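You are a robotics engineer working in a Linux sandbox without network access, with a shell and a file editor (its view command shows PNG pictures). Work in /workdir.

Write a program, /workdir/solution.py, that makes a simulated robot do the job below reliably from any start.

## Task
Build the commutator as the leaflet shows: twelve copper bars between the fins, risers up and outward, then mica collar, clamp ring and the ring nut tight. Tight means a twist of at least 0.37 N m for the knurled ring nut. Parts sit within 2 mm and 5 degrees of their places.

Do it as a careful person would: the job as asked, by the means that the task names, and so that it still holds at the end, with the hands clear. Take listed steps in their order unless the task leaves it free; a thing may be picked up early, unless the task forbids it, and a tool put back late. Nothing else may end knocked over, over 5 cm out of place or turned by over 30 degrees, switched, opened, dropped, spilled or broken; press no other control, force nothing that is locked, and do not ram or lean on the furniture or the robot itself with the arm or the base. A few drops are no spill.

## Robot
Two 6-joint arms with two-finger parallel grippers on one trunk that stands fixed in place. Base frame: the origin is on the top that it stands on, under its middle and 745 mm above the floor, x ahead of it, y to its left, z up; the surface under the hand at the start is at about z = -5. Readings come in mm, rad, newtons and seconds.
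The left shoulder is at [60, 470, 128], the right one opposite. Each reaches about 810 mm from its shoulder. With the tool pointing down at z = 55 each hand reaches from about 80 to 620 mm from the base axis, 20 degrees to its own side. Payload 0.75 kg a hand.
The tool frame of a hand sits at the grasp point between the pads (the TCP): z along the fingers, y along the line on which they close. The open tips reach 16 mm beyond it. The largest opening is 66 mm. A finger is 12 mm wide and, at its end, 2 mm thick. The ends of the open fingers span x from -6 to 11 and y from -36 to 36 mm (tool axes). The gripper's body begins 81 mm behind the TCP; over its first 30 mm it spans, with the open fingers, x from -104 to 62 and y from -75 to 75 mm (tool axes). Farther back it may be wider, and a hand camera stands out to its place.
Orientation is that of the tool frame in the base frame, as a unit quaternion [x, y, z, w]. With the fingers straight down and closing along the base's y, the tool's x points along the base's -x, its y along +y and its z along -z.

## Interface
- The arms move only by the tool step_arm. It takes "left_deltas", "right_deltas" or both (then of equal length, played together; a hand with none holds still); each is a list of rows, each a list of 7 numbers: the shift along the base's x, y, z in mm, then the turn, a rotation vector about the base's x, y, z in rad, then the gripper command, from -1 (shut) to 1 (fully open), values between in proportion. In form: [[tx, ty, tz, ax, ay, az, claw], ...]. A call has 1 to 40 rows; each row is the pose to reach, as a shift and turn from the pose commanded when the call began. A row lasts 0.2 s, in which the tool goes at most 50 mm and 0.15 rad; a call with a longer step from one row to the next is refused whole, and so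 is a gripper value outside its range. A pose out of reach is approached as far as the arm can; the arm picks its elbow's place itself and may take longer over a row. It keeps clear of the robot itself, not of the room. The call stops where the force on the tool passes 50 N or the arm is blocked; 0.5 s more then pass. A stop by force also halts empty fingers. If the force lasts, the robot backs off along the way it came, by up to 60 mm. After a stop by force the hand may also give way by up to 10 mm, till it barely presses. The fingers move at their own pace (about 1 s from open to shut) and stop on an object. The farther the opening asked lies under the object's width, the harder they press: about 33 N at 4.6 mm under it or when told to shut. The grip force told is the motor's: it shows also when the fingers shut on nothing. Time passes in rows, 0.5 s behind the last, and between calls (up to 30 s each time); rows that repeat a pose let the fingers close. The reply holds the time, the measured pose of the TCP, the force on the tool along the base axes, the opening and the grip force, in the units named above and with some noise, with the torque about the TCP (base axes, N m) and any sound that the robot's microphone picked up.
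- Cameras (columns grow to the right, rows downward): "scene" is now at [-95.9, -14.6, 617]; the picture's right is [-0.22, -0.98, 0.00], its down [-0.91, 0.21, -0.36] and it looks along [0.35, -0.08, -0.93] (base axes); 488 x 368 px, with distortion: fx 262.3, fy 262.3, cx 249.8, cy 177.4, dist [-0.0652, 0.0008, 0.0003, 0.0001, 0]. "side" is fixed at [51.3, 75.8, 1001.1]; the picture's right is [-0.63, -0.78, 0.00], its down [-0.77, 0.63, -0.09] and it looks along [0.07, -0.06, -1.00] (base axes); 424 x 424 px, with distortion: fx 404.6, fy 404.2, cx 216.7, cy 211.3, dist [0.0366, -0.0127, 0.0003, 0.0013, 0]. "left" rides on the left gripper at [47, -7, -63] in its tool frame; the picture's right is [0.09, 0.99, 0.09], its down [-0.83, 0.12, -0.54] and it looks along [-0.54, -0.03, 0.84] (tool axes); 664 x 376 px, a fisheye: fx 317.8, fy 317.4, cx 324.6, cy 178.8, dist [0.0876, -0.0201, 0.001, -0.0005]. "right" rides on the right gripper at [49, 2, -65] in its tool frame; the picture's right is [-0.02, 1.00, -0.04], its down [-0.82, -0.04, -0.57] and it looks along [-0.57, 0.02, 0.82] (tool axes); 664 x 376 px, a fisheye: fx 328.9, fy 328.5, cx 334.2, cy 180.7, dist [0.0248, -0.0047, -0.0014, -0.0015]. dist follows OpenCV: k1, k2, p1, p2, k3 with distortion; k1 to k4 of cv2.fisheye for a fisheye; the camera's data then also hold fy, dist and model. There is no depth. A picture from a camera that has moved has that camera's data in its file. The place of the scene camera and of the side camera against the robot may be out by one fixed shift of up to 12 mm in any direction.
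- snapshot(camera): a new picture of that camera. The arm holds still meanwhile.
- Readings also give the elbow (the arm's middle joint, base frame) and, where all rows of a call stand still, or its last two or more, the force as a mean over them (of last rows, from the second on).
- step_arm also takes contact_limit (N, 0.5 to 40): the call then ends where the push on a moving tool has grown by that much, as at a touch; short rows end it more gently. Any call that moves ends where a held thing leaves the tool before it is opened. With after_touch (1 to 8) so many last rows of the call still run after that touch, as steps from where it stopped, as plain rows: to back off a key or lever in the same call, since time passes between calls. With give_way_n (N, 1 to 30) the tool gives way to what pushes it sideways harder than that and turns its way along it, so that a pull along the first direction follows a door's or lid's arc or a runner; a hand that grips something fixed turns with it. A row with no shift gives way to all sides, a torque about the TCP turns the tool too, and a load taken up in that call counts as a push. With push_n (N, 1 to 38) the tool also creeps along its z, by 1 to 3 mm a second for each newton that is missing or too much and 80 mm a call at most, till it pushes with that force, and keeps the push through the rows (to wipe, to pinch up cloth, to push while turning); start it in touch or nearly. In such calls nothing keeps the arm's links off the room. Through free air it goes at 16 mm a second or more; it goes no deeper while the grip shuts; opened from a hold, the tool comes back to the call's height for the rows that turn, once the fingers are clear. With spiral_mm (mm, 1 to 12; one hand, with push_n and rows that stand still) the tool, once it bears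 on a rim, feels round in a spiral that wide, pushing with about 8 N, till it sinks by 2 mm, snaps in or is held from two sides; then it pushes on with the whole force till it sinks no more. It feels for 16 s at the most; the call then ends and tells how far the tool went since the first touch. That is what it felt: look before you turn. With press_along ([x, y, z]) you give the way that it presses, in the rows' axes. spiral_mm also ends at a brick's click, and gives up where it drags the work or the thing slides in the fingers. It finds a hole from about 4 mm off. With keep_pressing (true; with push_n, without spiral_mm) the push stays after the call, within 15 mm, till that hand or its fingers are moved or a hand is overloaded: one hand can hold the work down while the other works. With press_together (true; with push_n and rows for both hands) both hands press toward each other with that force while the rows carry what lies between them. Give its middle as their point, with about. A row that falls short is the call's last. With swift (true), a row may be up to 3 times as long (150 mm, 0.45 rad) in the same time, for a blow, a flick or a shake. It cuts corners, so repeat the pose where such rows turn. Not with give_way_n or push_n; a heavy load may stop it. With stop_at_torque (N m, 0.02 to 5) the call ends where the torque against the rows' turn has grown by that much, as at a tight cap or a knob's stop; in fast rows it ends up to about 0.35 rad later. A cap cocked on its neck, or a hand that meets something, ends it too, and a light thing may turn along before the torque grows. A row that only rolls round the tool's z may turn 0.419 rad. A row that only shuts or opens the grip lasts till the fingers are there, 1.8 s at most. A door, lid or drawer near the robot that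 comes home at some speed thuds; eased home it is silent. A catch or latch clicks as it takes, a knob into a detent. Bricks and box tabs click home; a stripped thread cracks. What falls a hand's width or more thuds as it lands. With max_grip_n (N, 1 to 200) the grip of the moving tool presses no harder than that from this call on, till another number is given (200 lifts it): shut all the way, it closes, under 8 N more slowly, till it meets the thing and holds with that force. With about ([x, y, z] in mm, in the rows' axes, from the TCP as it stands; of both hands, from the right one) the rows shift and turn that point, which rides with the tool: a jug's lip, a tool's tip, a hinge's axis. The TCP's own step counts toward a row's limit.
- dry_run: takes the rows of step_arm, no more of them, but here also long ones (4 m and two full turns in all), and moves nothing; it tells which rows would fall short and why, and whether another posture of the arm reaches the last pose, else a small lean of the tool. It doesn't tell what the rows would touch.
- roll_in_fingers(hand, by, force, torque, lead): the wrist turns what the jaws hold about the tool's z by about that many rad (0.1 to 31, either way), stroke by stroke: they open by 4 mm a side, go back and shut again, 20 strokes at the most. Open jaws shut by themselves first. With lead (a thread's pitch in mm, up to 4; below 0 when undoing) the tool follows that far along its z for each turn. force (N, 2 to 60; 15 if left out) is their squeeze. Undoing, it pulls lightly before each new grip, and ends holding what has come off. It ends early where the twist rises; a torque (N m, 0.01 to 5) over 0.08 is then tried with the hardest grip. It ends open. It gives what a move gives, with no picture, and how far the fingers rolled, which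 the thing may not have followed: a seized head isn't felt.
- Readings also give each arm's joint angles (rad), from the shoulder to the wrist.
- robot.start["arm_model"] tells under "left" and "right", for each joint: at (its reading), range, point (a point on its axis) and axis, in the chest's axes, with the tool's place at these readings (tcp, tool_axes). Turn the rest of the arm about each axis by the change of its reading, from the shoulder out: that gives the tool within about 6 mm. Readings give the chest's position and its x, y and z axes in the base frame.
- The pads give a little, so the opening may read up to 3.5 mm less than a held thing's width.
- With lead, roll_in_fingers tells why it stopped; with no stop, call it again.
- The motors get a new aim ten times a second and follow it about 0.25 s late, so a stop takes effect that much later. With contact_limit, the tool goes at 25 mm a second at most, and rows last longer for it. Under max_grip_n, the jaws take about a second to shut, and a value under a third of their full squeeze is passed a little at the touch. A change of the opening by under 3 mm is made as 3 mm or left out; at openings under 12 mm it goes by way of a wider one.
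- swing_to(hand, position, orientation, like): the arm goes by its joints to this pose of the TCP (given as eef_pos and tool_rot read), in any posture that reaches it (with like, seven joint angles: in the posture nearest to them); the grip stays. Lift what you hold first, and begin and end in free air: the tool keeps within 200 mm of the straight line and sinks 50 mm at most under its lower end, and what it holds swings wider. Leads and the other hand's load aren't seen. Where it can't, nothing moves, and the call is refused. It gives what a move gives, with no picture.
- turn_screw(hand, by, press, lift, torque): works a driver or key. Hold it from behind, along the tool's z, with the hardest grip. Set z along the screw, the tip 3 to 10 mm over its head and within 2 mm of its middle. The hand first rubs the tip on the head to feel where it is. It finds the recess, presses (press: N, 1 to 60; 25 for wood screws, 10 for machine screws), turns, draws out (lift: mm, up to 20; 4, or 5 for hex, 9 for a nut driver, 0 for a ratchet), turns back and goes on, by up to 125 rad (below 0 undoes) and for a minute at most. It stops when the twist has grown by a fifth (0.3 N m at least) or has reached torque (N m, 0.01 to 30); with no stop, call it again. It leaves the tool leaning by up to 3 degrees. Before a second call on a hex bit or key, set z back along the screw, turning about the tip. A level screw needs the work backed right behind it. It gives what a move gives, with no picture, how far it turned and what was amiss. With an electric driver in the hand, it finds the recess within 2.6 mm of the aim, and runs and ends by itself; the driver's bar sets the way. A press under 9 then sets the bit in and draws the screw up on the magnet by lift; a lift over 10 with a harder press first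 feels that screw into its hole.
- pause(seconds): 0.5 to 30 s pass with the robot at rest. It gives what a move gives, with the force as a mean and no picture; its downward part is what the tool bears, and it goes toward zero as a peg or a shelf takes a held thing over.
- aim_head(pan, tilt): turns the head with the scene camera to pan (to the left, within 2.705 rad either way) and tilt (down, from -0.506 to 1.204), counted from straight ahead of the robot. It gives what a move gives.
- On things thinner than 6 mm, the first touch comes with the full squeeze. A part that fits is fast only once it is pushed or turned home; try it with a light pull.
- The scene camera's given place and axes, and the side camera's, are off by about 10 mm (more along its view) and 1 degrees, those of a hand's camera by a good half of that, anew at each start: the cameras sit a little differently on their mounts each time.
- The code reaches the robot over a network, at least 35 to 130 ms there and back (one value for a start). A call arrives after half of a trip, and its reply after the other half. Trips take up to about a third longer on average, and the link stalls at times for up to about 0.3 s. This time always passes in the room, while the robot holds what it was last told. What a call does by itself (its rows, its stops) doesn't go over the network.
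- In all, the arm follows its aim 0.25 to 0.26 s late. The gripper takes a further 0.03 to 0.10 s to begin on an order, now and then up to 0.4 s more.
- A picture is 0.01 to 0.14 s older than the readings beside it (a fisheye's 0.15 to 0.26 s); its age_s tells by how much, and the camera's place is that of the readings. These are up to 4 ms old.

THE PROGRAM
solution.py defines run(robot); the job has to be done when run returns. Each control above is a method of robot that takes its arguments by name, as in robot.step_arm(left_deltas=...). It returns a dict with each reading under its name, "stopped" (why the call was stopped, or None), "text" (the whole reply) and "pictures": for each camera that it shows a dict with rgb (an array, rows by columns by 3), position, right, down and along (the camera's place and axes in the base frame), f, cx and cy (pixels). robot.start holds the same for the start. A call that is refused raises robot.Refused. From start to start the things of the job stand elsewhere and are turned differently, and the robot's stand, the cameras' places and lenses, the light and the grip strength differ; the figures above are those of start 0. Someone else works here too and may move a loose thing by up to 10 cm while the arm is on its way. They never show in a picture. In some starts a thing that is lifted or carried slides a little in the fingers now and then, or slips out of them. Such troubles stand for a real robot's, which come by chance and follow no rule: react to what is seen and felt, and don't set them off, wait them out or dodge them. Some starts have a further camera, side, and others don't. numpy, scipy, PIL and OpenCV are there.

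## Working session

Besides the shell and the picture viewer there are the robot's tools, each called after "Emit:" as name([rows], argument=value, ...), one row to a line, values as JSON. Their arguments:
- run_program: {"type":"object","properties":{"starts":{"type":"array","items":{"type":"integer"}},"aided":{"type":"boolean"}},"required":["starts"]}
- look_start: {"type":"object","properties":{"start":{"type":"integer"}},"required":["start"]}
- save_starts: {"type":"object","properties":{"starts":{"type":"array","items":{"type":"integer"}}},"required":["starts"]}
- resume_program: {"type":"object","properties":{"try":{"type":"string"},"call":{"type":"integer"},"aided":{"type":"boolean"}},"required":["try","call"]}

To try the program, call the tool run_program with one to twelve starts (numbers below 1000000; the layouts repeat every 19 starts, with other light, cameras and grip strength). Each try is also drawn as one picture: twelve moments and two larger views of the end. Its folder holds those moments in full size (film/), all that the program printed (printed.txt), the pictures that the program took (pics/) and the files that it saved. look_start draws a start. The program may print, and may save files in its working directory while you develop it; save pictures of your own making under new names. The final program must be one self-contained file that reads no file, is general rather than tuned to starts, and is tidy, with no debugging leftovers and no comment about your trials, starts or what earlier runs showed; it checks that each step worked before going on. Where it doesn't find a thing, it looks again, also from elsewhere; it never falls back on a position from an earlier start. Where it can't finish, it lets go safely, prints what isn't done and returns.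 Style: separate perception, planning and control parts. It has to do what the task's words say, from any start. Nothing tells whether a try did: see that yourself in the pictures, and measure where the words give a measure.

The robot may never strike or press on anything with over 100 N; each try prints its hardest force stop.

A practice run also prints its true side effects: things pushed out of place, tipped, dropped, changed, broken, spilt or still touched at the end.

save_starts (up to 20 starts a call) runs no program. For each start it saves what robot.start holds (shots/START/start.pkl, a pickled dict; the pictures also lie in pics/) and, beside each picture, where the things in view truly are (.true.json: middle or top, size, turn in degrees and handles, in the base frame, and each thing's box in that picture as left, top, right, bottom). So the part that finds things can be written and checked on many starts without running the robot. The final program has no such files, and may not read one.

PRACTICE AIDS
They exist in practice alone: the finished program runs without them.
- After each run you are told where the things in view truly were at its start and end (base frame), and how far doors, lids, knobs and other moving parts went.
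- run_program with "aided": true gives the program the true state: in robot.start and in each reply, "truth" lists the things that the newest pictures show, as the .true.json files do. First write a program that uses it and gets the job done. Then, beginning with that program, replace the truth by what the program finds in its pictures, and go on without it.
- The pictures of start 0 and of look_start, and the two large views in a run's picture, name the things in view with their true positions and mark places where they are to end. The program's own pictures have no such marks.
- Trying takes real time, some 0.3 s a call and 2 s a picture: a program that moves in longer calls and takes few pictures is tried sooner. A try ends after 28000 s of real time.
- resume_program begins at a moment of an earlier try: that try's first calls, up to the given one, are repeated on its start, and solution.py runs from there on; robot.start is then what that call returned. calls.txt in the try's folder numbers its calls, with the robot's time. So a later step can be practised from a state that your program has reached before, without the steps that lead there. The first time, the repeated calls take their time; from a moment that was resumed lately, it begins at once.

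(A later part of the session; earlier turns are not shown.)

```bash
cd /workdir && cat src/e_look.py src/f_calibration.py src/g_scene.py src/h_arm_model.py
```

```text
# ======================================================================================
# Perception: finding things in the base frame
# ======================================================================================


class Look(View):
    """A picture from a hand's camera. Things that may stand in the way are (shape, pose) pairs."""

    TILE, RANGE = 30.0, 420.0

    def __init__(self, picture, arm):
        super().__init__(picture)
        self.arm, self.joints, self.fingers = arm, arm.joints, Fingers.solid(arm.gap)
        pixels = np.mgrid[2:self.size[0]:4, 2:self.size[1]:4].T
        hidden = self.fingers.hides(arm.mount[:3, 3], apply(arm.mount, 500 * self.rays(pixels)), 1.0)
        self.clear = cv2.resize(np.uint8(~hidden).reshape(pixels.shape[:2]), tuple(self.size))
        tones = np.log(cv2.GaussianBlur(np.asarray(picture["rgb"], np.float32), (0, 0), 0.7) + 12)
        tints = np.diff(tones, axis=2)
        tints -= np.median(tints[self.clear > 0][::16], axis=0)
        masks = {"copper": (tints @ [-2, 1] > 0.25) & (tints[..., 0] < -0.2),
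                 "amber": tints.sum(2) < -0.3, "grey": tints.sum(2) > -0.3}
        self.colours = {name: mask * self.clear for name, mask in masks.items()}

    @property
    def tool(self):
        return self.arm.linkage.forward(self.joints + self.arm.offsets)

    @property
    def camera(self):
        return self.tool @ self.arm.mount

    def blockers(self, things):
        back = inverse(self.camera)
        return [(self.fingers, inverse(self.arm.mount), 0.8)] + [(shape, back @ frame, 0.3) for shape, frame in things]

    def find(self, shape, expected, doubt, things=(), method=locate):
        camera = self.camera
        fit = method(self, shape, inverse(camera) @ expected, doubt, self.blockers(things))
        fit.place = camera @ fit.frame
        return fit

    def share(self, mask, points):
        """For each group of points, the share that falls on a mask."""
        points = apply(inverse(self.camera), points)
        pixels = self.project(points.reshape(-1, 3)).reshape(points.shape[:-1] + (2,))
        return (self.sample(mask, pixels) * self.inside(pixels)).mean(-1)

    def distance(self, points):
        return length(points - self.camera[:3, 3])

    def shows(self, points, share):
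        """For each group of points, whether it is near enough and that share of it is in clear view."""
        return (self.share(self.clear, points) > share) & (self.distance(points[:, 0]) < self.RANGE)

    def sweep(self, shape, place, travels, samples):
        back = inverse(self.camera)
        return sweep(self, shape, back @ place, travels @ back[:3, :3].T, samples=samples)

    def scan(self, shape, attitudes, tiles):
        """The best (score, pose) of the shape on each level tile, over all its attitudes."""
        travels = grid((X, self.TILE / 2, 1.5), (Y, self.TILE / 2, 1.5))
        found = []
        for tile in tiles:
            scores = np.array([self.sweep(shape, shift(*tile) @ attitude, travels, 100) for attitude in attitudes])
            attitude, travel = np.unravel_index(scores.argmax(), scores.shape)
            found.append((scores.max(), shift(*tile + travels[travel]) @ attitudes[attitude]))
        return found

    def votes(self, colour, points, things):
        """For each point, how much of the colour shows round it beside the things, and how much could."""
        free = self.clear.copy()
        for shape, place in things:
            corners = apply(inverse(self.camera) @ place, shape.points[::3])
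            if corners[:, 2].min() > 20:
                cv2.fillConvexPoly(free, cv2.convexHull(np.int32(self.project(corners))), 0)
        free = np.float32(cv2.erode(free, np.ones((5, 5))))
        masks = [cv2.GaussianBlur(mask, (0, 0), 7) for mask in (free * self.colours[colour], free)]
        batches = np.array_split(points[:, None], len(points) // 30000 + 1)
        return [np.concatenate([self.share(mask, batch) for batch in batches]) * (self.distance(points) < self.RANGE)
                for mask in masks]


def distinct(candidates, spacing, middle=(0, 0, 0)):
    """The best of the (score, pose) candidates in each neighbourhood, best first."""
    kept = []
    for score, frame in sorted(candidates, key=lambda candidate: -candidate[0]):
        if all(length(apply(frame, middle) - apply(other, middle)) > spacing for _, other in kept):
            kept.append((score, frame))
    return kept


def all_attitudes(spins, step=15 * DEG):
    """Turns that point a shape's z every way, each with so many spins about it."""
    attitudes = []
    for tilt in np.arange(0, np.pi + step / 2, step):
        count = max(1, round(2 * np.pi * np.sin(tilt) / step))
        attitudes += [turn(Z, 2 * np.pi * i / count) @ turn(Y, tilt) @ turn(Z, 2 * np.pi * (j + i / 2) / spins)
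                      for i, j in itertools.product(range(count), range(spins))]
    return attitudes


def agree(looks, shape, place, doubt, things):
    """The fit near place that suits all the looks at once, in the base frame."""
    for share in (1, 1, 0.3, 0.1):
        fits = [look.find(shape, place, share * doubt, things, refine) for look in looks]
        roots = [root_of(fit.information, [0.5] * 3 + [0.005] * 3) for fit in fits]
        pulls = [root @ difference(inverse(place) @ fit.place, np.eye(4)) for root, fit in zip(roots, fits)]
        twist = np.linalg.lstsq(np.vstack(roots + [np.diag(1 / doubt)]), np.ravel(pulls + [np.zeros(6)]), rcond=None)[0]
        place = stepped(place, twist)
    sight = sum(fit.sight for fit in fits) + 30
    return Fit(place, sum(fit.score * fit.sight for fit in fits) / sight, sight)


def tumble(looks, shape, places, doubt, things):
    """The best fit of a shape that lies about as one of the places says."""
    travels = grid((X, 16, 2), (Y, 16, 2), (Z, 12, 4))
    found = []
    for place in places:
        scores = sum(look.sweep(shape, place, travels, 70) for look in looks)
        found.append((scores.max(), shift(*travels[scores.argmax()]) @ place))
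    found = sorted(found, key=lambda candidate: -candidate[0])[:12 + len(places) // 60]
    return max((agree(looks, shape, place, doubt, things) for _, place in found), key=lambda fit: fit.score * fit.sight)


# ======================================================================================
# Perception: where the hands and their cameras truly are
# ======================================================================================


class Calibration:
    """Joint offsets, camera mounts, the hub's place and the parts' size, from all views of the fixed hub."""

    def __init__(self, arms):
        self.arms = arms
        self.hub, self.scale = None, 1.0
        self.fingers = {}
        self.sightings = []

    def see_fingers(self, arm, view):
        """Finds how the camera sits on the hand; tells whether the view shows the fingers."""
        doubt = np.array([9, 9, 9, 0.012, 0.012, 0.012])
        fit = locate(view, Fingers.shape(arm.gap), inverse(view.given) @ arm.reading, doubt)
        self.fingers[arm] = fit.frame, root_of(fit.information + np.diag(doubt ** -2), [0.1] * 3 + [0.002] * 3)
        arm.mount = inverse(fit.frame)
        return fit.score > Fit.SOUND

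    def spot_hub(self, looks):
        """Searches the looks for the hub; tells whether it was found."""
        tiles = grid((X, 240, Look.TILE), (Y, 300, Look.TILE), (Z, 12, 12)) + [270, 0, 17]
        turned, candidates = Hub.turned_parts(), []
        for look in looks:
            in_view = tiles[look.shows(tiles[:, None] + turned.points[::20], 0.7)]
            candidates += [(*best, look) for best in distinct(look.scan(turned, [np.eye(4)], in_view), 30)[:1]]
        fits = [look.find(Hub.shape(), place, [7, 7, 7, 0.07, 0.07, 0.4])
                for _, place, look in sorted(candidates, key=lambda candidate: -candidate[0])[:4]]
        fits = [fit for fit in fits if fit.score > Fit.SOUND]
        if fits:
            self.hub = upright(max(fits, key=lambda fit: fit.score).place)
            for look in sorted(looks, key=lambda look: look.distance(self.hub[:3, 3])):
                self.see_hub(look, 16)
        return bool(self.sightings)

    def see_hub(self, look, doubt):
        """Takes in one more view of the hub; tells whether the look shows it."""
        shape = Hub.shape().scaled(self.scale)
        if not look.shows(apply(self.hub, shape.points)[None], 0.5)[0]:
            return False
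        fit = look.find(shape, self.hub, [doubt] * 3 + [doubt / 200] * 3)
        if fit.score > Fit.SOUND:
            nominal = pose(fit.frame[:3, :3], fit.frame[:3, 3] / self.scale)
            self.sightings.append((look.arm, look.joints, nominal, root_of(fit.information, [0.3] * 3 + [0.002] * 3)))
            self.solve()
        return fit.score > Fit.SOUND

    def unpacked(self, values):
        states = {arm: (values[5 + 12 * k:11 + 12 * k], values[11 + 12 * k:17 + 12 * k]) for k, arm in enumerate(self.arms)}
        return shift(*values[:3]) @ turn(Z, values[3]), values[4], states

    def misfits(self, values):
        hub, scale, states = self.unpacked(values)
        terms = [[(scale - 1) / 0.03]]
        for arm, (offsets, twist) in states.items():
            terms += [offsets / (1.5 * DEG), self.fingers[arm][1] @ twist]
        for arm, joints, nominal, weights in self.sightings:
            offsets, twist = states[arm]
            expected = stepped(self.fingers[arm][0], twist) @ inverse(arm.linkage.forward(joints + offsets)) @ hub
            seen = pose(nominal[:3, :3], nominal[:3, 3] * scale)
            terms.append(weights @ difference(inverse(seen) @ expected, np.eye(4)))
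        return np.concatenate(terms)

    def solve(self):
        values = np.r_[self.hub[:3, 3], heading(self.hub), self.scale,
                       np.ravel([np.r_[arm.offsets, np.zeros(6)] for arm in self.arms])]
        values = least_squares(self.misfits, values, loss="soft_l1", f_scale=3, x_scale="jac", ftol=1e-4).x
        self.hub, self.scale, states = self.unpacked(values)
        for arm, (offsets, twist) in states.items():
            arm.offsets, arm.mount = offsets, inverse(stepped(self.fingers[arm][0], twist))


# ======================================================================================
# Perception: what stands where
# ======================================================================================


class Part:
    def __init__(self, kind, place, score=1.0):
        self.kind, self.place, self.score = kind, place, score

    @property
    def middle(self):
        return apply(self.place, self.kind.middle())

    @property
    def fallen(self):
        return lean(self.place) > 12 * DEG

    def sits_on(self, seat):
        """The nut counts as soon as it rests on its thread."""
        off = inverse(seat) @ self.place
        return (length(off[:2, 3]) < 3 and abs(off[2, 3]) < (12 if self.kind is Nut else 4.5) and lean(off) < 6 * DEG
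                and (self.kind is not Bar or abs(heading(off)) < 8 * DEG))


class Scene:
    """The hub with what is fitted to it, the loose parts where they were last seen, and where one was lost."""

    TILES = grid((X, 330, Look.TILE), (Y, 540, Look.TILE)) + [270, 0, 0]

    def __init__(self, hub, scale):
        self.hub, self.scale = hub, scale
        self.table = hub[2, 3] + Hub.TABLE * scale
        self.shapes = {kind: kind.shape().scaled(scale) for kind in (Hub, *KINDS)}
        self.resting = {**self.shapes, Bar: Bar.shape(Bar.POCKET).scaled(scale)}
        self.loose, self.fitted = [], []
        self.racks = np.zeros((0, 4))
        self.lost = None

    def seats(self, kind):
        """The free places for a kind of part."""
        if kind is Bar:
            seats = [self.hub @ turn(Z, 2 * np.pi * k / Hub.SLOTS) @ shift(Hub.SEAT * self.scale) for k in range(Hub.SLOTS)]
        else:
            seats = [self.hub @ shift(z=kind.SEAT * self.scale)]
        taken = [part.place for part in self.fitted if part.kind is kind]
        return [seat for seat in seats if all(length(seat[:2, 3] - place[:2, 3]) > 10 for place in taken)]

    def parts(self, kind):
        return [part for part in self.loose if part.kind is kind]

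    def lacks(self, kind):
        return len(self.parts(kind)) < len(self.seats(kind))

    def things(self, without=None):
        """The hub and the parts as (shape, pose) pairs."""
        parts = [Part(Hub, self.hub)] + self.fitted + self.loose
        return [(self.shapes[part.kind], part.place) for part in parts if part is not without]

    def obstacles(self):
        """Upright cylinders round everything: x, y, radius and top."""
        k = self.scale
        rows = [[*self.hub[:2, 3], radius * k, self.hub[2, 3] + top * k] for radius, top in
                ((1.3 * Hub.PLATE, Hub.PLATE_TOP), (Hub.CUP_OUT, Hub.FIN_TOP), (Hub.SHAFT, Hub.SHAFT_TOP))]
        for part in self.fitted + self.loose:
            points = apply(part.place, self.shapes[part.kind].points)
            rows.append([*part.middle[:2], length(points[:, :2] - part.middle[:2]).max(), points[:, 2].max()])
        return np.vstack([rows, self.racks])

    def clearances(self, points, without=None):
        """How far the points keep from the table, from the racks and from each thing."""
        racks = np.maximum(length(points[:, None, :2] - self.racks[:, :2]) - self.racks[:, 2],
                           points[:, 2:] - self.racks[:, 3])
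        return np.array([points[:, 2].min() - self.table, racks.min(initial=np.inf)]
                        + [shape.clearance(apply(inverse(place), points)).min() for shape, place in self.things(without)])

    # ------------------------------------------------------------------------------ parts that stand upright

    def candidates(self, kind, looks, attitudes, height):
        """Places at that height over the table where one of the looks shows something like the part."""
        shape, count = self.resting[kind], len(self.seats(kind))
        tiles = self.TILES + Z * (self.table + height)
        body = (grid((X, 10, 10), (Y, 10, 10))[:, None] + kind.body()[::3]).reshape(-1, 3)
        found = []
        for look in looks:
            likely = look.shows(tiles[:, None] + shape.points[::10], 0.4)
            likely &= look.share(look.colours[kind.COLOUR], tiles[:, None] + body) > 0.03
            likely &= (length(tiles - self.hub[:3, 3]) > 70) | (height > Hub.FIN_TOP)
            found += distinct(look.scan(shape, attitudes, tiles[likely]), 20)[:count + 2]
        return [place for _, place in distinct(found, 15, 20 * X)[:3 * count + 3]]

    def judged(self, kind, place, looks, tilt=0.02):
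        """The part at about that place, scored by its edges and colour in the nearest looks."""
        shape = self.resting[kind]
        looks = [look for look in looks if look.shows(apply(place, shape.points)[None], 0.7)[0]]
        looks = sorted(looks, key=lambda look: look.distance(place[:3, 3]))[:4]
        if not looks:
            return Part(kind, place, 0.0)
        fits = [look.find(shape, place, [2, 2, 2, tilt, tilt, 0.1 if kind is Bar else 0.001]) for look in looks]
        colour = np.mean([look.share(look.colours[kind.COLOUR], apply(fit.place, kind.body())[None])
                          for look, fit in zip(looks, fits)])
        score = sum(fit.score for fit in fits) / (len(fits) + 0.2) * min(1, 0.5 + colour)
        return Part(kind, pose(fits[0].place[:3, :3], np.mean([fit.place[:3, 3] for fit in fits], axis=0)), score)

    def search(self, looks):
        """Replaces the loose parts by those that the looks show standing in the racks and on the table."""
        found = []
        for kind in filter(self.seats, KINDS):
            attitudes = [turn(Z, angle) for angle in np.arange(24 if kind is Bar else 1) * 15 * DEG]
            places = self.candidates(kind, looks, attitudes, Bar.POCKET_FLOOR if kind is Bar else 0)
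            found += [self.judged(kind, place, looks) for place in places]
        self.loose = []
        for part in sorted(found, key=lambda part: -part.score):
            apart = all(length(part.place[:2, 3] - other.place[:2, 3]) > 0.8 * (part.kind.RADIUS + other.kind.RADIUS)
                        for other in self.loose)
            if self.lacks(part.kind) and apart and part.score > Fit.SOUND:
                self.loose.append(Part(part.kind, upright(part.place), part.score))
        self.note_racks()

    def note_racks(self):
        """The racks lie round the bars' feet and between them."""
        feet = [apply(part.place, X * Bar.INNER / 2)[:2] for part in self.parts(Bar)]
        top = self.table + (Bar.POCKET + Bar.POCKET_FLOOR) * self.scale
        self.racks = np.vstack([self.racks] + [[*(a + b) / 2, Bar.RACK_MARGIN * self.scale, top] for a, b in
                                               itertools.combinations_with_replacement(feet, 2) if length(a - b) < 90])

    # ------------------------------------------------------------------------------ parts that have fallen

    def stray_copper(self, looks):
        """(score, point) where the looks agree on copper that belongs to no known bar."""
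        points = grid((X, 330, 8), (Y, 540, 8), (Z, 40, 10)) + [270, 0, self.table + 50]
        bars = [(self.resting[Bar], part.place) for part in self.fitted + self.loose if part.kind is Bar]
        votes, voters = sum(np.array(look.votes(Bar.COLOUR, points, bars)) for look in looks)
        heat, found = votes / (voters + 1), []
        while heat.max() > 0.3 and len(found) < 12:
            away = length(points - points[heat.argmax()])
            found.append((heat.max(), np.average(points, 0, np.maximum(heat - 0.7 * heat.max(), 0) * (away < 35))))
            heat[away < 40] = 0
        return found

    def stray_rings(self, kind, looks):
        """(score, point) where the looks show something like a round part, either way up and at any height."""
        attitudes = [np.eye(4), shift(z=kind.HEIGHT * self.scale) @ turn(X, np.pi)]
        parts = [self.judged(kind, place, looks, 0.15) for height in (0, 14, 66)
                 for place in self.candidates(kind, looks, attitudes, height)]
        found = [(2 * part.score, shift(*part.middle)) for part in parts
                 if all(length(part.middle - other.middle) > 20 for other in self.loose)]
        return [(score, frame[:3, 3]) for score, frame in distinct(found, 25)]

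    def suspects(self, kind, looks, near):
        """Points where a missing part may lie, the likeliest first."""
        found = self.stray_copper(looks) if kind is Bar else self.stray_rings(kind, looks)
        return [point for _, point in sorted(found, key=lambda suspect: length(suspect[1] - near) / 1000 - suspect[0])]

    def identify(self, kind, looks, point):
        """Adds the part that close looks show at about that point, however it lies. Tells whether there is one."""
        places = [shift(*point) @ attitude @ shift(*-kind.middle()) for attitude in all_attitudes(12 if kind is Bar else 1)]
        things = [thing for thing in self.things() if length(thing[1][:3, 3] - point) < 120]
        doubt = np.array([4, 4, 4, 0.15, 0.15, 0.25 if kind is Bar else 0.001])
        fit = tumble(looks, self.shapes[kind], places, doubt, things)
        part = Part(kind, fit.frame, fit.score)
        if kind is Nut and lean(part.place) > np.pi / 2:
            part.place = part.place @ shift(z=Nut.HEIGHT * self.scale) @ turn(X, np.pi)
        if part.score < Fit.SOUND or any(length(part.middle - other.middle) < 10 for other in self.loose):
            return False
        seats = [seat for seat in self.seats(kind) if part.sits_on(seat)]
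        if seats:
            self.fitted.append(Part(kind, seats[0]))
        else:
            self.loose.append(part)
        return True


# ======================================================================================
# Planning: the arms' kinematics
# ======================================================================================


class Linkage:
    """A six-joint arm with a spherical wrist, built from the robot's own arm model.

    The last joint is counted about the tool's z for both arms.
    """

    JOINTS = [0, 1, 3, 4, 5, 6]

    def __init__(self, model, chest):
        self.rest = np.array(model["at"])[self.JOINTS]
        self.limits = np.array(model["range"])[self.JOINTS]
        self.points = apply(chest, model["point"])[self.JOINTS]
        self.axes = unit(np.array(model["axis"])[self.JOINTS] @ chest[:3, :3].T)
        self.tool = chest @ pose(Rotation.from_matrix(np.transpose(model["tool_axes"])).as_matrix(), model["tcp"])
        if self.axes[5] @ self.tool[:3, 2] < 0:
            self.axes[5], self.rest[5], self.limits[5] = -self.axes[5], -self.rest[5], -self.limits[5, ::-1]
        self.shoulder, elbow, wrist = self.points[[1, 2, 4]]
        self.upper, self.fore = elbow - self.shoulder, wrist - elbow
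        self.wrist = apply(inverse(self.tool), wrist)

    def chain(self, joints):
        """The tool's pose, and a point and the axis of each joint."""
        frame, points, axes = np.eye(4), [], []
        for point, axis, angle in zip(self.points, self.axes, joints - self.rest):
            points.append(apply(frame, point))
            axes.append(frame[:3, :3] @ axis)
            spin = rotation(axis * angle)
            frame = frame @ pose(spin, point - spin @ point)
        return frame @ self.tool, np.array(points), np.array(axes)

    def forward(self, joints):
        return self.chain(joints)[0]

    def slack(self, tool):
        """By how much the arm is short of being stretched at this pose."""
        return length(self.upper) + length(self.fore) - length(apply(tool, self.wrist) - self.shoulder)

    def solve(self, tool):
        """Joint angles for a pose, elbow up and wrist bent as at rest. The limits are not checked."""
        a, turns = self.axes, np.zeros(6)
        way = apply(tool, self.wrist) - self.shoulder
        turns[0] = swing(a[0], self.upper + self.fore, way)
        bend = (way @ way - self.upper @ self.upper - self.fore @ self.fore) / (2 * length(self.upper) * length(self.fore))
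        at_rest = swing(a[2], self.upper, self.fore)
        turns[2] = np.sign(at_rest) * np.arccos(np.clip(bend, -1, 1)) - at_rest
        frame = rotation(a[0] * turns[0])
        turns[1] = swing(a[1], self.upper + rotation(a[2] * turns[2]) @ self.fore, frame.T @ way)
        frame = frame @ rotation(a[1] * turns[1]) @ rotation(a[2] * turns[2])
        wrist = frame.T @ tool[:3, :3] @ self.tool[:3, :3].T
        at_rest = swing(a[4], a[3], a[5])
        turns[4] = np.sign(at_rest) * np.arccos(np.clip(a[3] @ wrist @ a[5], -1, 1)) - at_rest
        turns[3] = swing(a[3], rotation(a[4] * turns[4]) @ a[5], wrist @ a[5])
        turns[5] = swing(a[5], a[4], rotation(a[4] * -turns[4]) @ rotation(a[3] * -turns[3]) @ wrist @ a[4])
        return wrapped(self.rest + turns)

    def line(self, start, end, step, turn_step):
        """Joint angles along a straight line of the tool, rolling it within the wrist's range."""
        first, last = self.forward(start), self.forward(end)
        tilt = np.cross(first[:3, 2], last[:3, 2])
        tilt = unit(tilt) * np.arctan2(length(tilt), first[:3, 2] @ last[:3, 2])
        way = np.r_[last[:3, 3] - first[:3, 3], tilt]
        spin = length(tilt) + np.abs(end - start)[[0, 3, 5]].sum()
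        count = int(1.5 * max(length(way[:3]) / step, spin / turn_step)) + 1
        times = np.arange(1, count) / count
        path = []
        for share in times ** 2 * (3 - 2 * times):
            path.append(self.solve(moved(first, way * share)))
            path[-1][5] = start[5] + (end[5] - start[5]) * share
        return path + [end]
```

```bash
cd /workdir && cat src/i_plan.py src/k_control.py
```

```text
# ======================================================================================
# Planning: grips, and which arm takes what where
# ======================================================================================


def width(kind, scale):
    """Across the usual grip. A bar is held between its step and its riser's end."""
    return scale * (Bar.RISER - Bar.STEP if kind is Bar else 2 * kind.NECK)


def pinch(x, z, facing, tilt):
    """The tool in a part's frame, with the pads at (x, 0, z). At a facing of 0 degrees they close along y."""
    return shift(x, 0, z) @ turn(Z, facing * DEG) @ turn(Y, tilt * DEG) @ DOWN @ shift(*-Fingers.PAD)


def grips(kind, scale, tilt):
    """The grips in which a part can be fitted."""
    if kind is Bar:
        return [pinch(scale * (Bar.STEP + Bar.RISER) / 2, scale * Bar.HEIGHT - 5, facing, tilt) for facing in (-90, 90)]
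    return [pinch(0, scale * kind.HEIGHT - (4 if kind is Nut else 8), 0, tilt)]


def holds(kind, scale):
    """(width, grip) for all the ways to pick up a part that has fallen over."""
    found = [(width(kind, scale), grip) for tilt in range(-45, 46, 15) for grip in grips(kind, scale, tilt)]
    if kind is not Bar:
        wall, middle = scale * (kind.RADIUS - kind.BORE), scale * (kind.RADIUS + kind.BORE) / 2
        return found + [(wall, pinch(middle, 4, facing, 180)) for facing in (-90, 90)]
    across, deep = 2 * scale * Bar.HALF_WIDTH, 1 - scale * Bar.INNER
    for facing, side in itertools.product((0, 180), (-1, 1)):
        found += [(across, pinch(-1, scale * Bar.HEIGHT - 7, facing, side * tilt)) for tilt in (20, 45)]
        for z, tilt in itertools.product((12, 22), (105, 130, 160)):
            found += [(across, pinch(-2, z, facing, side * tilt)),
                      (deep, pinch(1 - deep / 2, z, facing + 90, side * tilt) @ shift(z=-2))]
    return found


def spins(kind):
    """The turns that make no difference to this kind of part."""
    return [turn(Z, angle) for angle in np.arange(1 if kind is Bar else 16) * np.pi / 8]


def slant(tool):
    """How far the tool is from pointing down."""
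    return lean(tool @ DOWN)


class Plan:
    """The arm takes the part, turned by spin, with the grip, and brings it to the seat if there is one."""

    def __init__(self, arm, part, spin, grip, wide, spare=16.0):
        self.arm, self.part, self.spin, self.grip = arm, part, spin, grip
        self.width, self.opening = wide, min(wide + spare, Fingers.OPEN)
        self.seat, self.cost = None, 0.0

    @property
    def pick(self):
        return self.part.place @ self.spin @ self.grip

    @property
    def from_above(self):
        """Whether the part can be stood upright in this grip."""
        return slant(self.grip) < 70 * DEG


def cheapest(plans):
    return min(plans, key=lambda plan: plan.cost)


class Planner:
    EASY, AWKWARD, IMPOSSIBLE = 4.0, 14.0, 1e4
    MAST, MAST_BERTH = 30.0, 180.0
    FAR_SIDE = 440.0

    def __init__(self, arms, head):
        self.arms, self.mast = arms, unit(np.array(head))

    def nearest(self, point):
        return min(self.arms, key=lambda arm: length(point - arm.linkage.shoulder))

    def strain(self, arm, tool, opening, scene=None, without=None):
        """How awkward a pose is: near the arm's limits, or close to the things round it."""
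        joints = arm.joints_for(tool)
        slack = min(arm.linkage.slack(tool), arm.linkage.slack(shift(z=70) @ tool))
        spare = np.minimum(joints - arm.linkage.limits[:, 0], arm.linkage.limits[:, 1] - joints).min()
        if slack < 6 or spare < 0.15:
            return self.IMPOSSIBLE
        hand = apply(tool, Fingers.bulk(opening))
        gaps = scene.clearances(hand, without) if scene else np.zeros(0)
        if gaps.min(initial=0) < -10:
            return self.IMPOSSIBLE
        from_mast = length(np.cross(hand, self.mast)).min() - self.MAST
        margins = np.r_[slack / 30, spare / 0.4, from_mast / 25, gaps / 6]
        return (5 * (np.minimum(margins - 1, 0) ** 2).sum() + (max(hand[:, 0].max() - self.FAR_SIDE, 0) / 100) ** 2
                + 0.02 * joints[5] ** 2)

    # ------------------------------------------------------------------------------ where to look from

    @staticmethod
    def lookout(arm, x, y, yaw=90, tilt=0):
        """A high pose on the arm's own side; at a yaw of 90 degrees its camera looks toward the other side."""
        return shift(x, y * arm.outward, 200) @ turn(Z, -arm.outward * yaw * DEG) @ DOWN @ turn(Y, tilt * DEG)

    def parking(self, arm):
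        return self.lookout(arm, 250, 390)

    def survey(self, arm, again):
        """Poses from which the hand's camera sees the arm's half of the table."""
        if again:
            return [self.lookout(arm, x, y, yaw, 10) for x, y, yaw in (
                (330, 380, 0), (300, 240, 20), (300, 90, 40), (220, 30, 130), (330, 130, 180), (180, 180, 30),
                (200, 240, 170), (340, 340, 150), (260, 330, -70))]
        return [self.lookout(arm, x, y, 90, 15 if y > 300 else 0) for x, y in (
            (200, 370), (160, 250), (170, 130), (200, 10), (330, 10), (330, 130), (340, 250), (360, 370))]

    @staticmethod
    def facing(arm, point):
        """A level frame at the point whose x leads away from the arm's shoulder."""
        way = point - arm.linkage.shoulder
        return shift(*point) @ turn(Z, np.arctan2(way[1], way[0]))

    def hub_views(self, arm, hub):
        over = self.facing(arm, hub[:3, 3] + 120 * Z) @ turn(Y, -18 * DEG)
        return [over @ turn(X, side * DEG) @ turn(Z, roll * DEG) @ shift(-15) @ DOWN
                for roll, side in ((0, 0), (-100, 15), (100, -15))]

    def close_views(self, arm, point, scene):
        """Up to four poses from which the hand's camera sees a point from different sides."""
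        aim, views = apply(arm.mount, [0, -30, 200]), []
        for roll in (-135, -45, 45, 135):
            options = [self.facing(arm, point + height * Z) @ turn(Z, (roll + more) * DEG) @ DOWN @ shift(*-aim)
                       for height in (0, 30) for more in (0, -25, 25)]
            views += [view for view in options if self.strain(arm, view, Fingers.OPEN, scene) < self.EASY][:1]
        return views

    # ------------------------------------------------------------------------------ what to do next

    def priced(self, plan, scene, extra):
        plan.cost = extra + self.strain(plan.arm, plan.pick, plan.opening, scene, plan.part)
        return plan

    def choose(self, scene, kind, busy):
        """The next plan for a kind of part. One that has fallen goes first, unless the others are in its way."""
        rescues = [self.rescue(scene, part) for part in scene.parts(kind) if part.fallen]
        standing = [part for part in scene.parts(kind) if not part.fallen]
        if rescues and (cheapest(rescues).cost < self.AWKWARD or not standing):
            return cheapest(rescues)
        return min(self.pairing(scene, kind, standing), key=lambda plan: plan.cost + 20 * (plan.arm is not busy))

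    def pairing(self, scene, kind, parts):
        """A plan for each of the parts, such that all of them together are as easy as can be."""
        seats, wide, options = scene.seats(kind), width(kind, scene.scale), {}
        ways = [((tilt / 25) ** 2, grip) for tilt in (0, -15, 15, -30, 30) for grip in grips(kind, scene.scale, tilt)]
        for arm, (cost, grip) in itertools.product(self.arms, ways):
            picks = [cheapest(self.priced(Plan(arm, part, spin, grip, wide), scene, cost) for spin in spins(kind))
                     for part in parts]
            puts = [min(((self.strain(arm, seat @ spin @ grip, picks[0].opening), seat @ spin) for spin in spins(kind)),
                        key=lambda put: put[0]) for seat in seats]
            for (i, pick), (j, (strain, seat)) in itertools.product(enumerate(picks), enumerate(puts)):
                plan, start = copy.copy(pick), pick.part.middle
                plan.seat = seat
                plan.cost += strain + (length(seat[:3, 3] - start) + length(start - arm.linkage.shoulder)) / 100
                options[i, j] = cheapest([plan, options.get((i, j), plan)])
        costs = [[options[i, j].cost for j in range(len(seats))] for i in range(len(parts))]
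        return [options[pair] for pair in zip(*linear_sum_assignment(costs))]

    def rescue(self, scene, part):
        """The easiest way to pick up a part that has fallen over."""
        plans = []
        for arm, (wide, grip), spin, spare in itertools.product(self.arms, holds(part.kind, scene.scale),
                                                                spins(part.kind), (15, 8)):
            plan = Plan(arm, part, spin, grip, wide, spare)
            plan.cost = self.IMPOSSIBLE
            if slant(plan.pick) < 55 * DEG:
                far = length(part.middle - arm.linkage.shoulder)
                self.priced(plan, scene, (slant(plan.pick) / (22 * DEG)) ** 2 + (15 - spare) / 4 + far / 400)
            if plan.cost < self.IMPOSSIBLE and not plan.from_above:
                plan.cost += self.handover(scene, plan).cost
            plans.append(plan)
        return cheapest(plans)

    def handover(self, scene, plan):
        """The other arm's plan to take over the part in the air, where both hands lean toward each other alike."""
        kind, taker = plan.part.kind, next(arm for arm in self.arms if arm is not plan.arm)
        options = []
        for grip in grips(kind, scene.scale, 0):
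            across = unit(plan.grip[:3, 2] - grip[:3, 2])
            down = grip[:3, 2] if kind is Bar else -grip[:3, 0]
            attitude = Rotation.align_vectors([taker.outward * Y, -Z], [across, down], [100, 1])[0].as_matrix()
            part = Part(kind, pose(attitude, [280, 0, scene.table + 250]) @ shift(*-kind.middle()))
            options.append(self.priced(Plan(taker, part, np.eye(4), grip, width(kind, scene.scale)), None,
                                       self.strain(plan.arm, part.place @ plan.grip, plan.opening)))
        return cheapest(options)

    def clearing(self, scene, plan):
        """Where to set a held part down: on free table near the hub, and upright if its grip allows it."""
        attitude = np.eye(4) if plan.from_above else pose((plan.part.place @ plan.spin)[:3, :3])
        resting = shift(z=-apply(attitude, scene.shapes[plan.part.kind].points)[:, 2].min()) @ attitude
        spots, obstacles = grid((X, 160, 20), (Y, 360, 20)) + [280, 0, scene.table], scene.obstacles()
        room = (length(spots[:, None, :2] - obstacles[:, :2]) - obstacles[:, 2]).min(1)
        costs = (np.minimum(room - 55, 0) / 6) ** 2 + length(spots - scene.hub[:3, 3]) / 100
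        for arm in (plan.arm, self.nearest(scene.hub[:3, 3])):
            costs += [(min(arm.linkage.slack(shift(*spot + 130 * Z) @ DOWN) - 35, 0) / 5) ** 2 for spot in spots]
        options = [(costs[k], shift(*spots[k]) @ turn(Z, yaw * DEG) @ resting)
                   for k in costs.argsort()[:20] for yaw in range(0, 360, 30)]
        return min(options, key=lambda option: option[0] + self.strain(plan.arm, option[1] @ plan.grip, plan.opening, scene))[1]

    def route(self, start, goal, obstacles, hang, radius):
        """Waypoints up, across and down. hang and radius: the room that the hand's load needs under the tool."""
        ends = np.array([start[:2, 3], goal[:2, 3]])
        wide = ends * np.maximum(self.MAST_BERTH / length(ends), 1)[:, None]
        corners = [ends[0], *wide, ends[1]]
        track = np.vstack([np.linspace(a, b, 30) for a, b in zip(corners, corners[1:])])
        aside = (length(track[:, None] - obstacles[:, :2]) - obstacles[:, 2]).min(0)
        tilt = max(slant(start), slant(goal))
        droop = Fingers.BODY_RADIUS * np.sin(tilt) - Fingers.BODY_BACK * np.cos(tilt)
        clear = max(obstacles[aside < radius, 3].max(initial=0) + hang,
                    obstacles[aside < 1.5 * Fingers.BODY_RADIUS, 3].max(initial=0) + droop + 10)
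        points = [pose(frame[:3, :3], [*corner, max(clear, frame[2, 3])])
                  for frame, corner in zip((start, start, goal, goal), corners)]
        points = [start, *points, goal]
        return [b for a, b in zip(points, points[1:]) if length(difference(a, b)) > 0.01] or [goal]


# ======================================================================================
# Control
# ======================================================================================


class Trouble(Exception):
    """A step did not work."""


class Lag:
    """Learns how far beyond its goal a soft arm must be aimed, for friction, its weight and its load.

    The gains: an offset of the aim (6), each joint's friction (6), the shoulder's friction under
    weight (1), the weight that each joint is short of bearing (6), and the share of the load (1).
    """

    COMPLIANCE = np.array([1.3, 0.5, 0.33, 1.5, 1.4, 4.0]) * DEG
    SCATTER = np.array([0.55] * 3 + [0.13 * DEG] * 3)
    DRIFT = np.r_[[0.7] * 3, [0.12 * DEG] * 3, np.zeros(14)]

    def __init__(self, linkage):
        self.linkage = linkage
        self.gains = np.r_[np.zeros(6), np.array([0.25, 0.35, 0.45, 0.12, 0.22, 0.35, 0.8]) * DEG, np.full(6, 5.0), 1]
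        self.doubt = np.diag(np.r_[np.zeros(6), np.full(6, 0.1 * DEG), 0.3 * DEG, np.full(6, 1.5), 0.25] ** 2)
        self.restart()

    def restart(self):
        self.gains[:6] = self.doubt[:6] = self.doubt[:, :6] = 0
        self.doubt += np.diag((4 * self.DRIFT) ** 2)

    def effects(self, joints, directions, load):
        """The tool's pose, its Jacobian, and its twist for a unit of each gain."""
        tool, points, axes = self.linkage.chain(joints)
        jacobian = np.c_[np.cross(axes, tool[:3, 3] - points), axes].T
        levers = np.cross(axes, apply(tool, 0.6 * self.linkage.wrist) - points)[:, 2] / 1000
        offset = np.eye(6)
        offset[3:, 3:] = tool[:3, :3]
        friction, sag = jacobian * directions, jacobian * self.COMPLIANCE
        return tool, jacobian, np.c_[offset, friction, friction[:, 1] * abs(levers[1]), sag * levers,
                                     sag @ jacobian[2] * load / 1000]

    def aim(self, joints, directions, load):
        tool, _, effects = self.effects(joints, directions, load)
        return moved(tool, effects @ self.gains)

    def learn(self, joints, directions, load, reached):
        tool, jacobian, effects = self.effects(joints, directions, load)
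        idle = jacobian * (1 - np.abs(directions)) * 0.5 * DEG
        spread = self.doubt @ effects.T
        gain = spread @ np.linalg.inv(effects @ spread + np.diag(self.SCATTER ** 2) + idle @ idle.T)
        self.gains += gain @ difference(tool, reached)
        self.doubt -= gain @ spread.T

    def travel(self, angle):
        self.doubt += np.diag(self.DRIFT ** 2) * (0.05 + min(angle, 2))


class Arm:
    """Moves one arm to true poses: the readings corrected by the joints' calibrated offsets."""

    ROWS = 22
    ROLL = 2.6
    EMPTY = 4.0

    def __init__(self, robot, side):
        self.robot, self.side = robot, side
        chest = pose(np.transpose(robot.start["chest axes"]), robot.start["chest position"])
        self.linkage = Linkage(robot.start["arm_model"][side], chest)
        self.outward = np.sign(self.linkage.shoulder[1])
        self.lag = Lag(self.linkage)
        self.offsets, self.mount = np.zeros(6), None
        self.load = 0.0
        self.read(robot.start)
        self.opening = self.gap
        self.command = self.lag.aim(self.joints, np.zeros(6), self.load)

    def read(self, reply):
        self.reading = pose(Rotation.from_quat(reply[self.side + "_tool_rot"]).as_matrix(), reply[self.side + "_eef_pos"])
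        self.joints = self.linkage.solve(self.reading)
        self.gap = reply[self.side + "_finger_gap"]
        self.torque = np.array(reply[self.side + "_torque"])

    @property
    def tool(self):
        return self.linkage.forward(self.joints + self.offsets)

    def joints_for(self, tool):
        return self.linkage.solve(tool) - self.offsets

    def play(self, aims, **options):
        """Sends the aims as rows; raises Trouble where the robot stops short of them."""
        claw = float(np.clip(2 * self.opening / Fingers.OPEN - 1, -1, 1))
        for part in np.array_split(np.array(aims), (len(aims) - 1) // self.ROWS + 1):
            rows = [difference(aim, self.command).tolist() + [claw] for aim in part]
            try:
                reply = self.robot.step_arm(**{self.side + "_deltas": rows}, **options)
            except self.robot.Refused as refusal:
                raise Trouble(refusal) from refusal
            self.read(reply)
            if reply["stopped"] or "out of reach" in reply["text"]:
                self.lag.restart()
                self.command = self.lag.aim(self.joints, np.zeros(6), self.load)
                raise Trouble(reply["stopped"] or "a pose is out of reach")
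            self.command = part[-1]
            if self.load and self.gap < self.EMPTY:
                raise Trouble("a part has slipped out of the fingers")

    def move(self, *goals, step=40.0, touching=False):
        """Goes through the goals in straight lines. Returns the twist that is left to the last one."""
        path = [self.joints]
        for goal in goals:
            path += self.linkage.line(path[-1], self.joints_for(goal), step, 0.12)
        directions = np.clip(np.diff(path, axis=0) / (0.03 * DEG), -1, 1)
        aims = [self.lag.aim(joints, way, self.load) for joints, way in zip(path[1:], directions)]
        self.play(aims + aims[-1:] * 2)
        self.lag.travel(length(path[-1] - path[0]))
        if not touching:
            self.lag.learn(path[-1], directions[-1], self.load, self.reading)
        return difference(goals[-1], self.tool)

    def settle(self, goal, within=1.5, tries=3):
        """Moves through free air until the tool has come to rest close to the goal."""
        for _ in range(tries):
            left = difference(goal, self.tool)
            if length(left[:3]) > within or length(left[3:]) > within * DEG:
                self.move(goal, step=20)

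    def relax(self):
        """Stops pushing on what the hand touches."""
        self.play([self.lag.aim(self.joints, np.zeros(6), self.load)] * 2)

    def roll(self, angle, pitch, step=0.04, **options):
        """Turns what the pads hold about its axis, following its thread."""
        count = int(abs(angle) / step) + 1
        pads = self.command @ shift(*Fingers.PAD)
        aims = [pads @ turn(Z, part) @ shift(*Z * pitch * part / (2 * np.pi) - Fingers.PAD)
                for part in angle * np.arange(1, count + 1) / count]
        self.play(aims + aims[-1:] * 2, **options)

    def picture(self):
        return self.robot.snapshot(camera=self.side)["pictures"][self.side]

    def grip(self, opening):
        self.opening = opening
        self.play([self.command] * 6)
```

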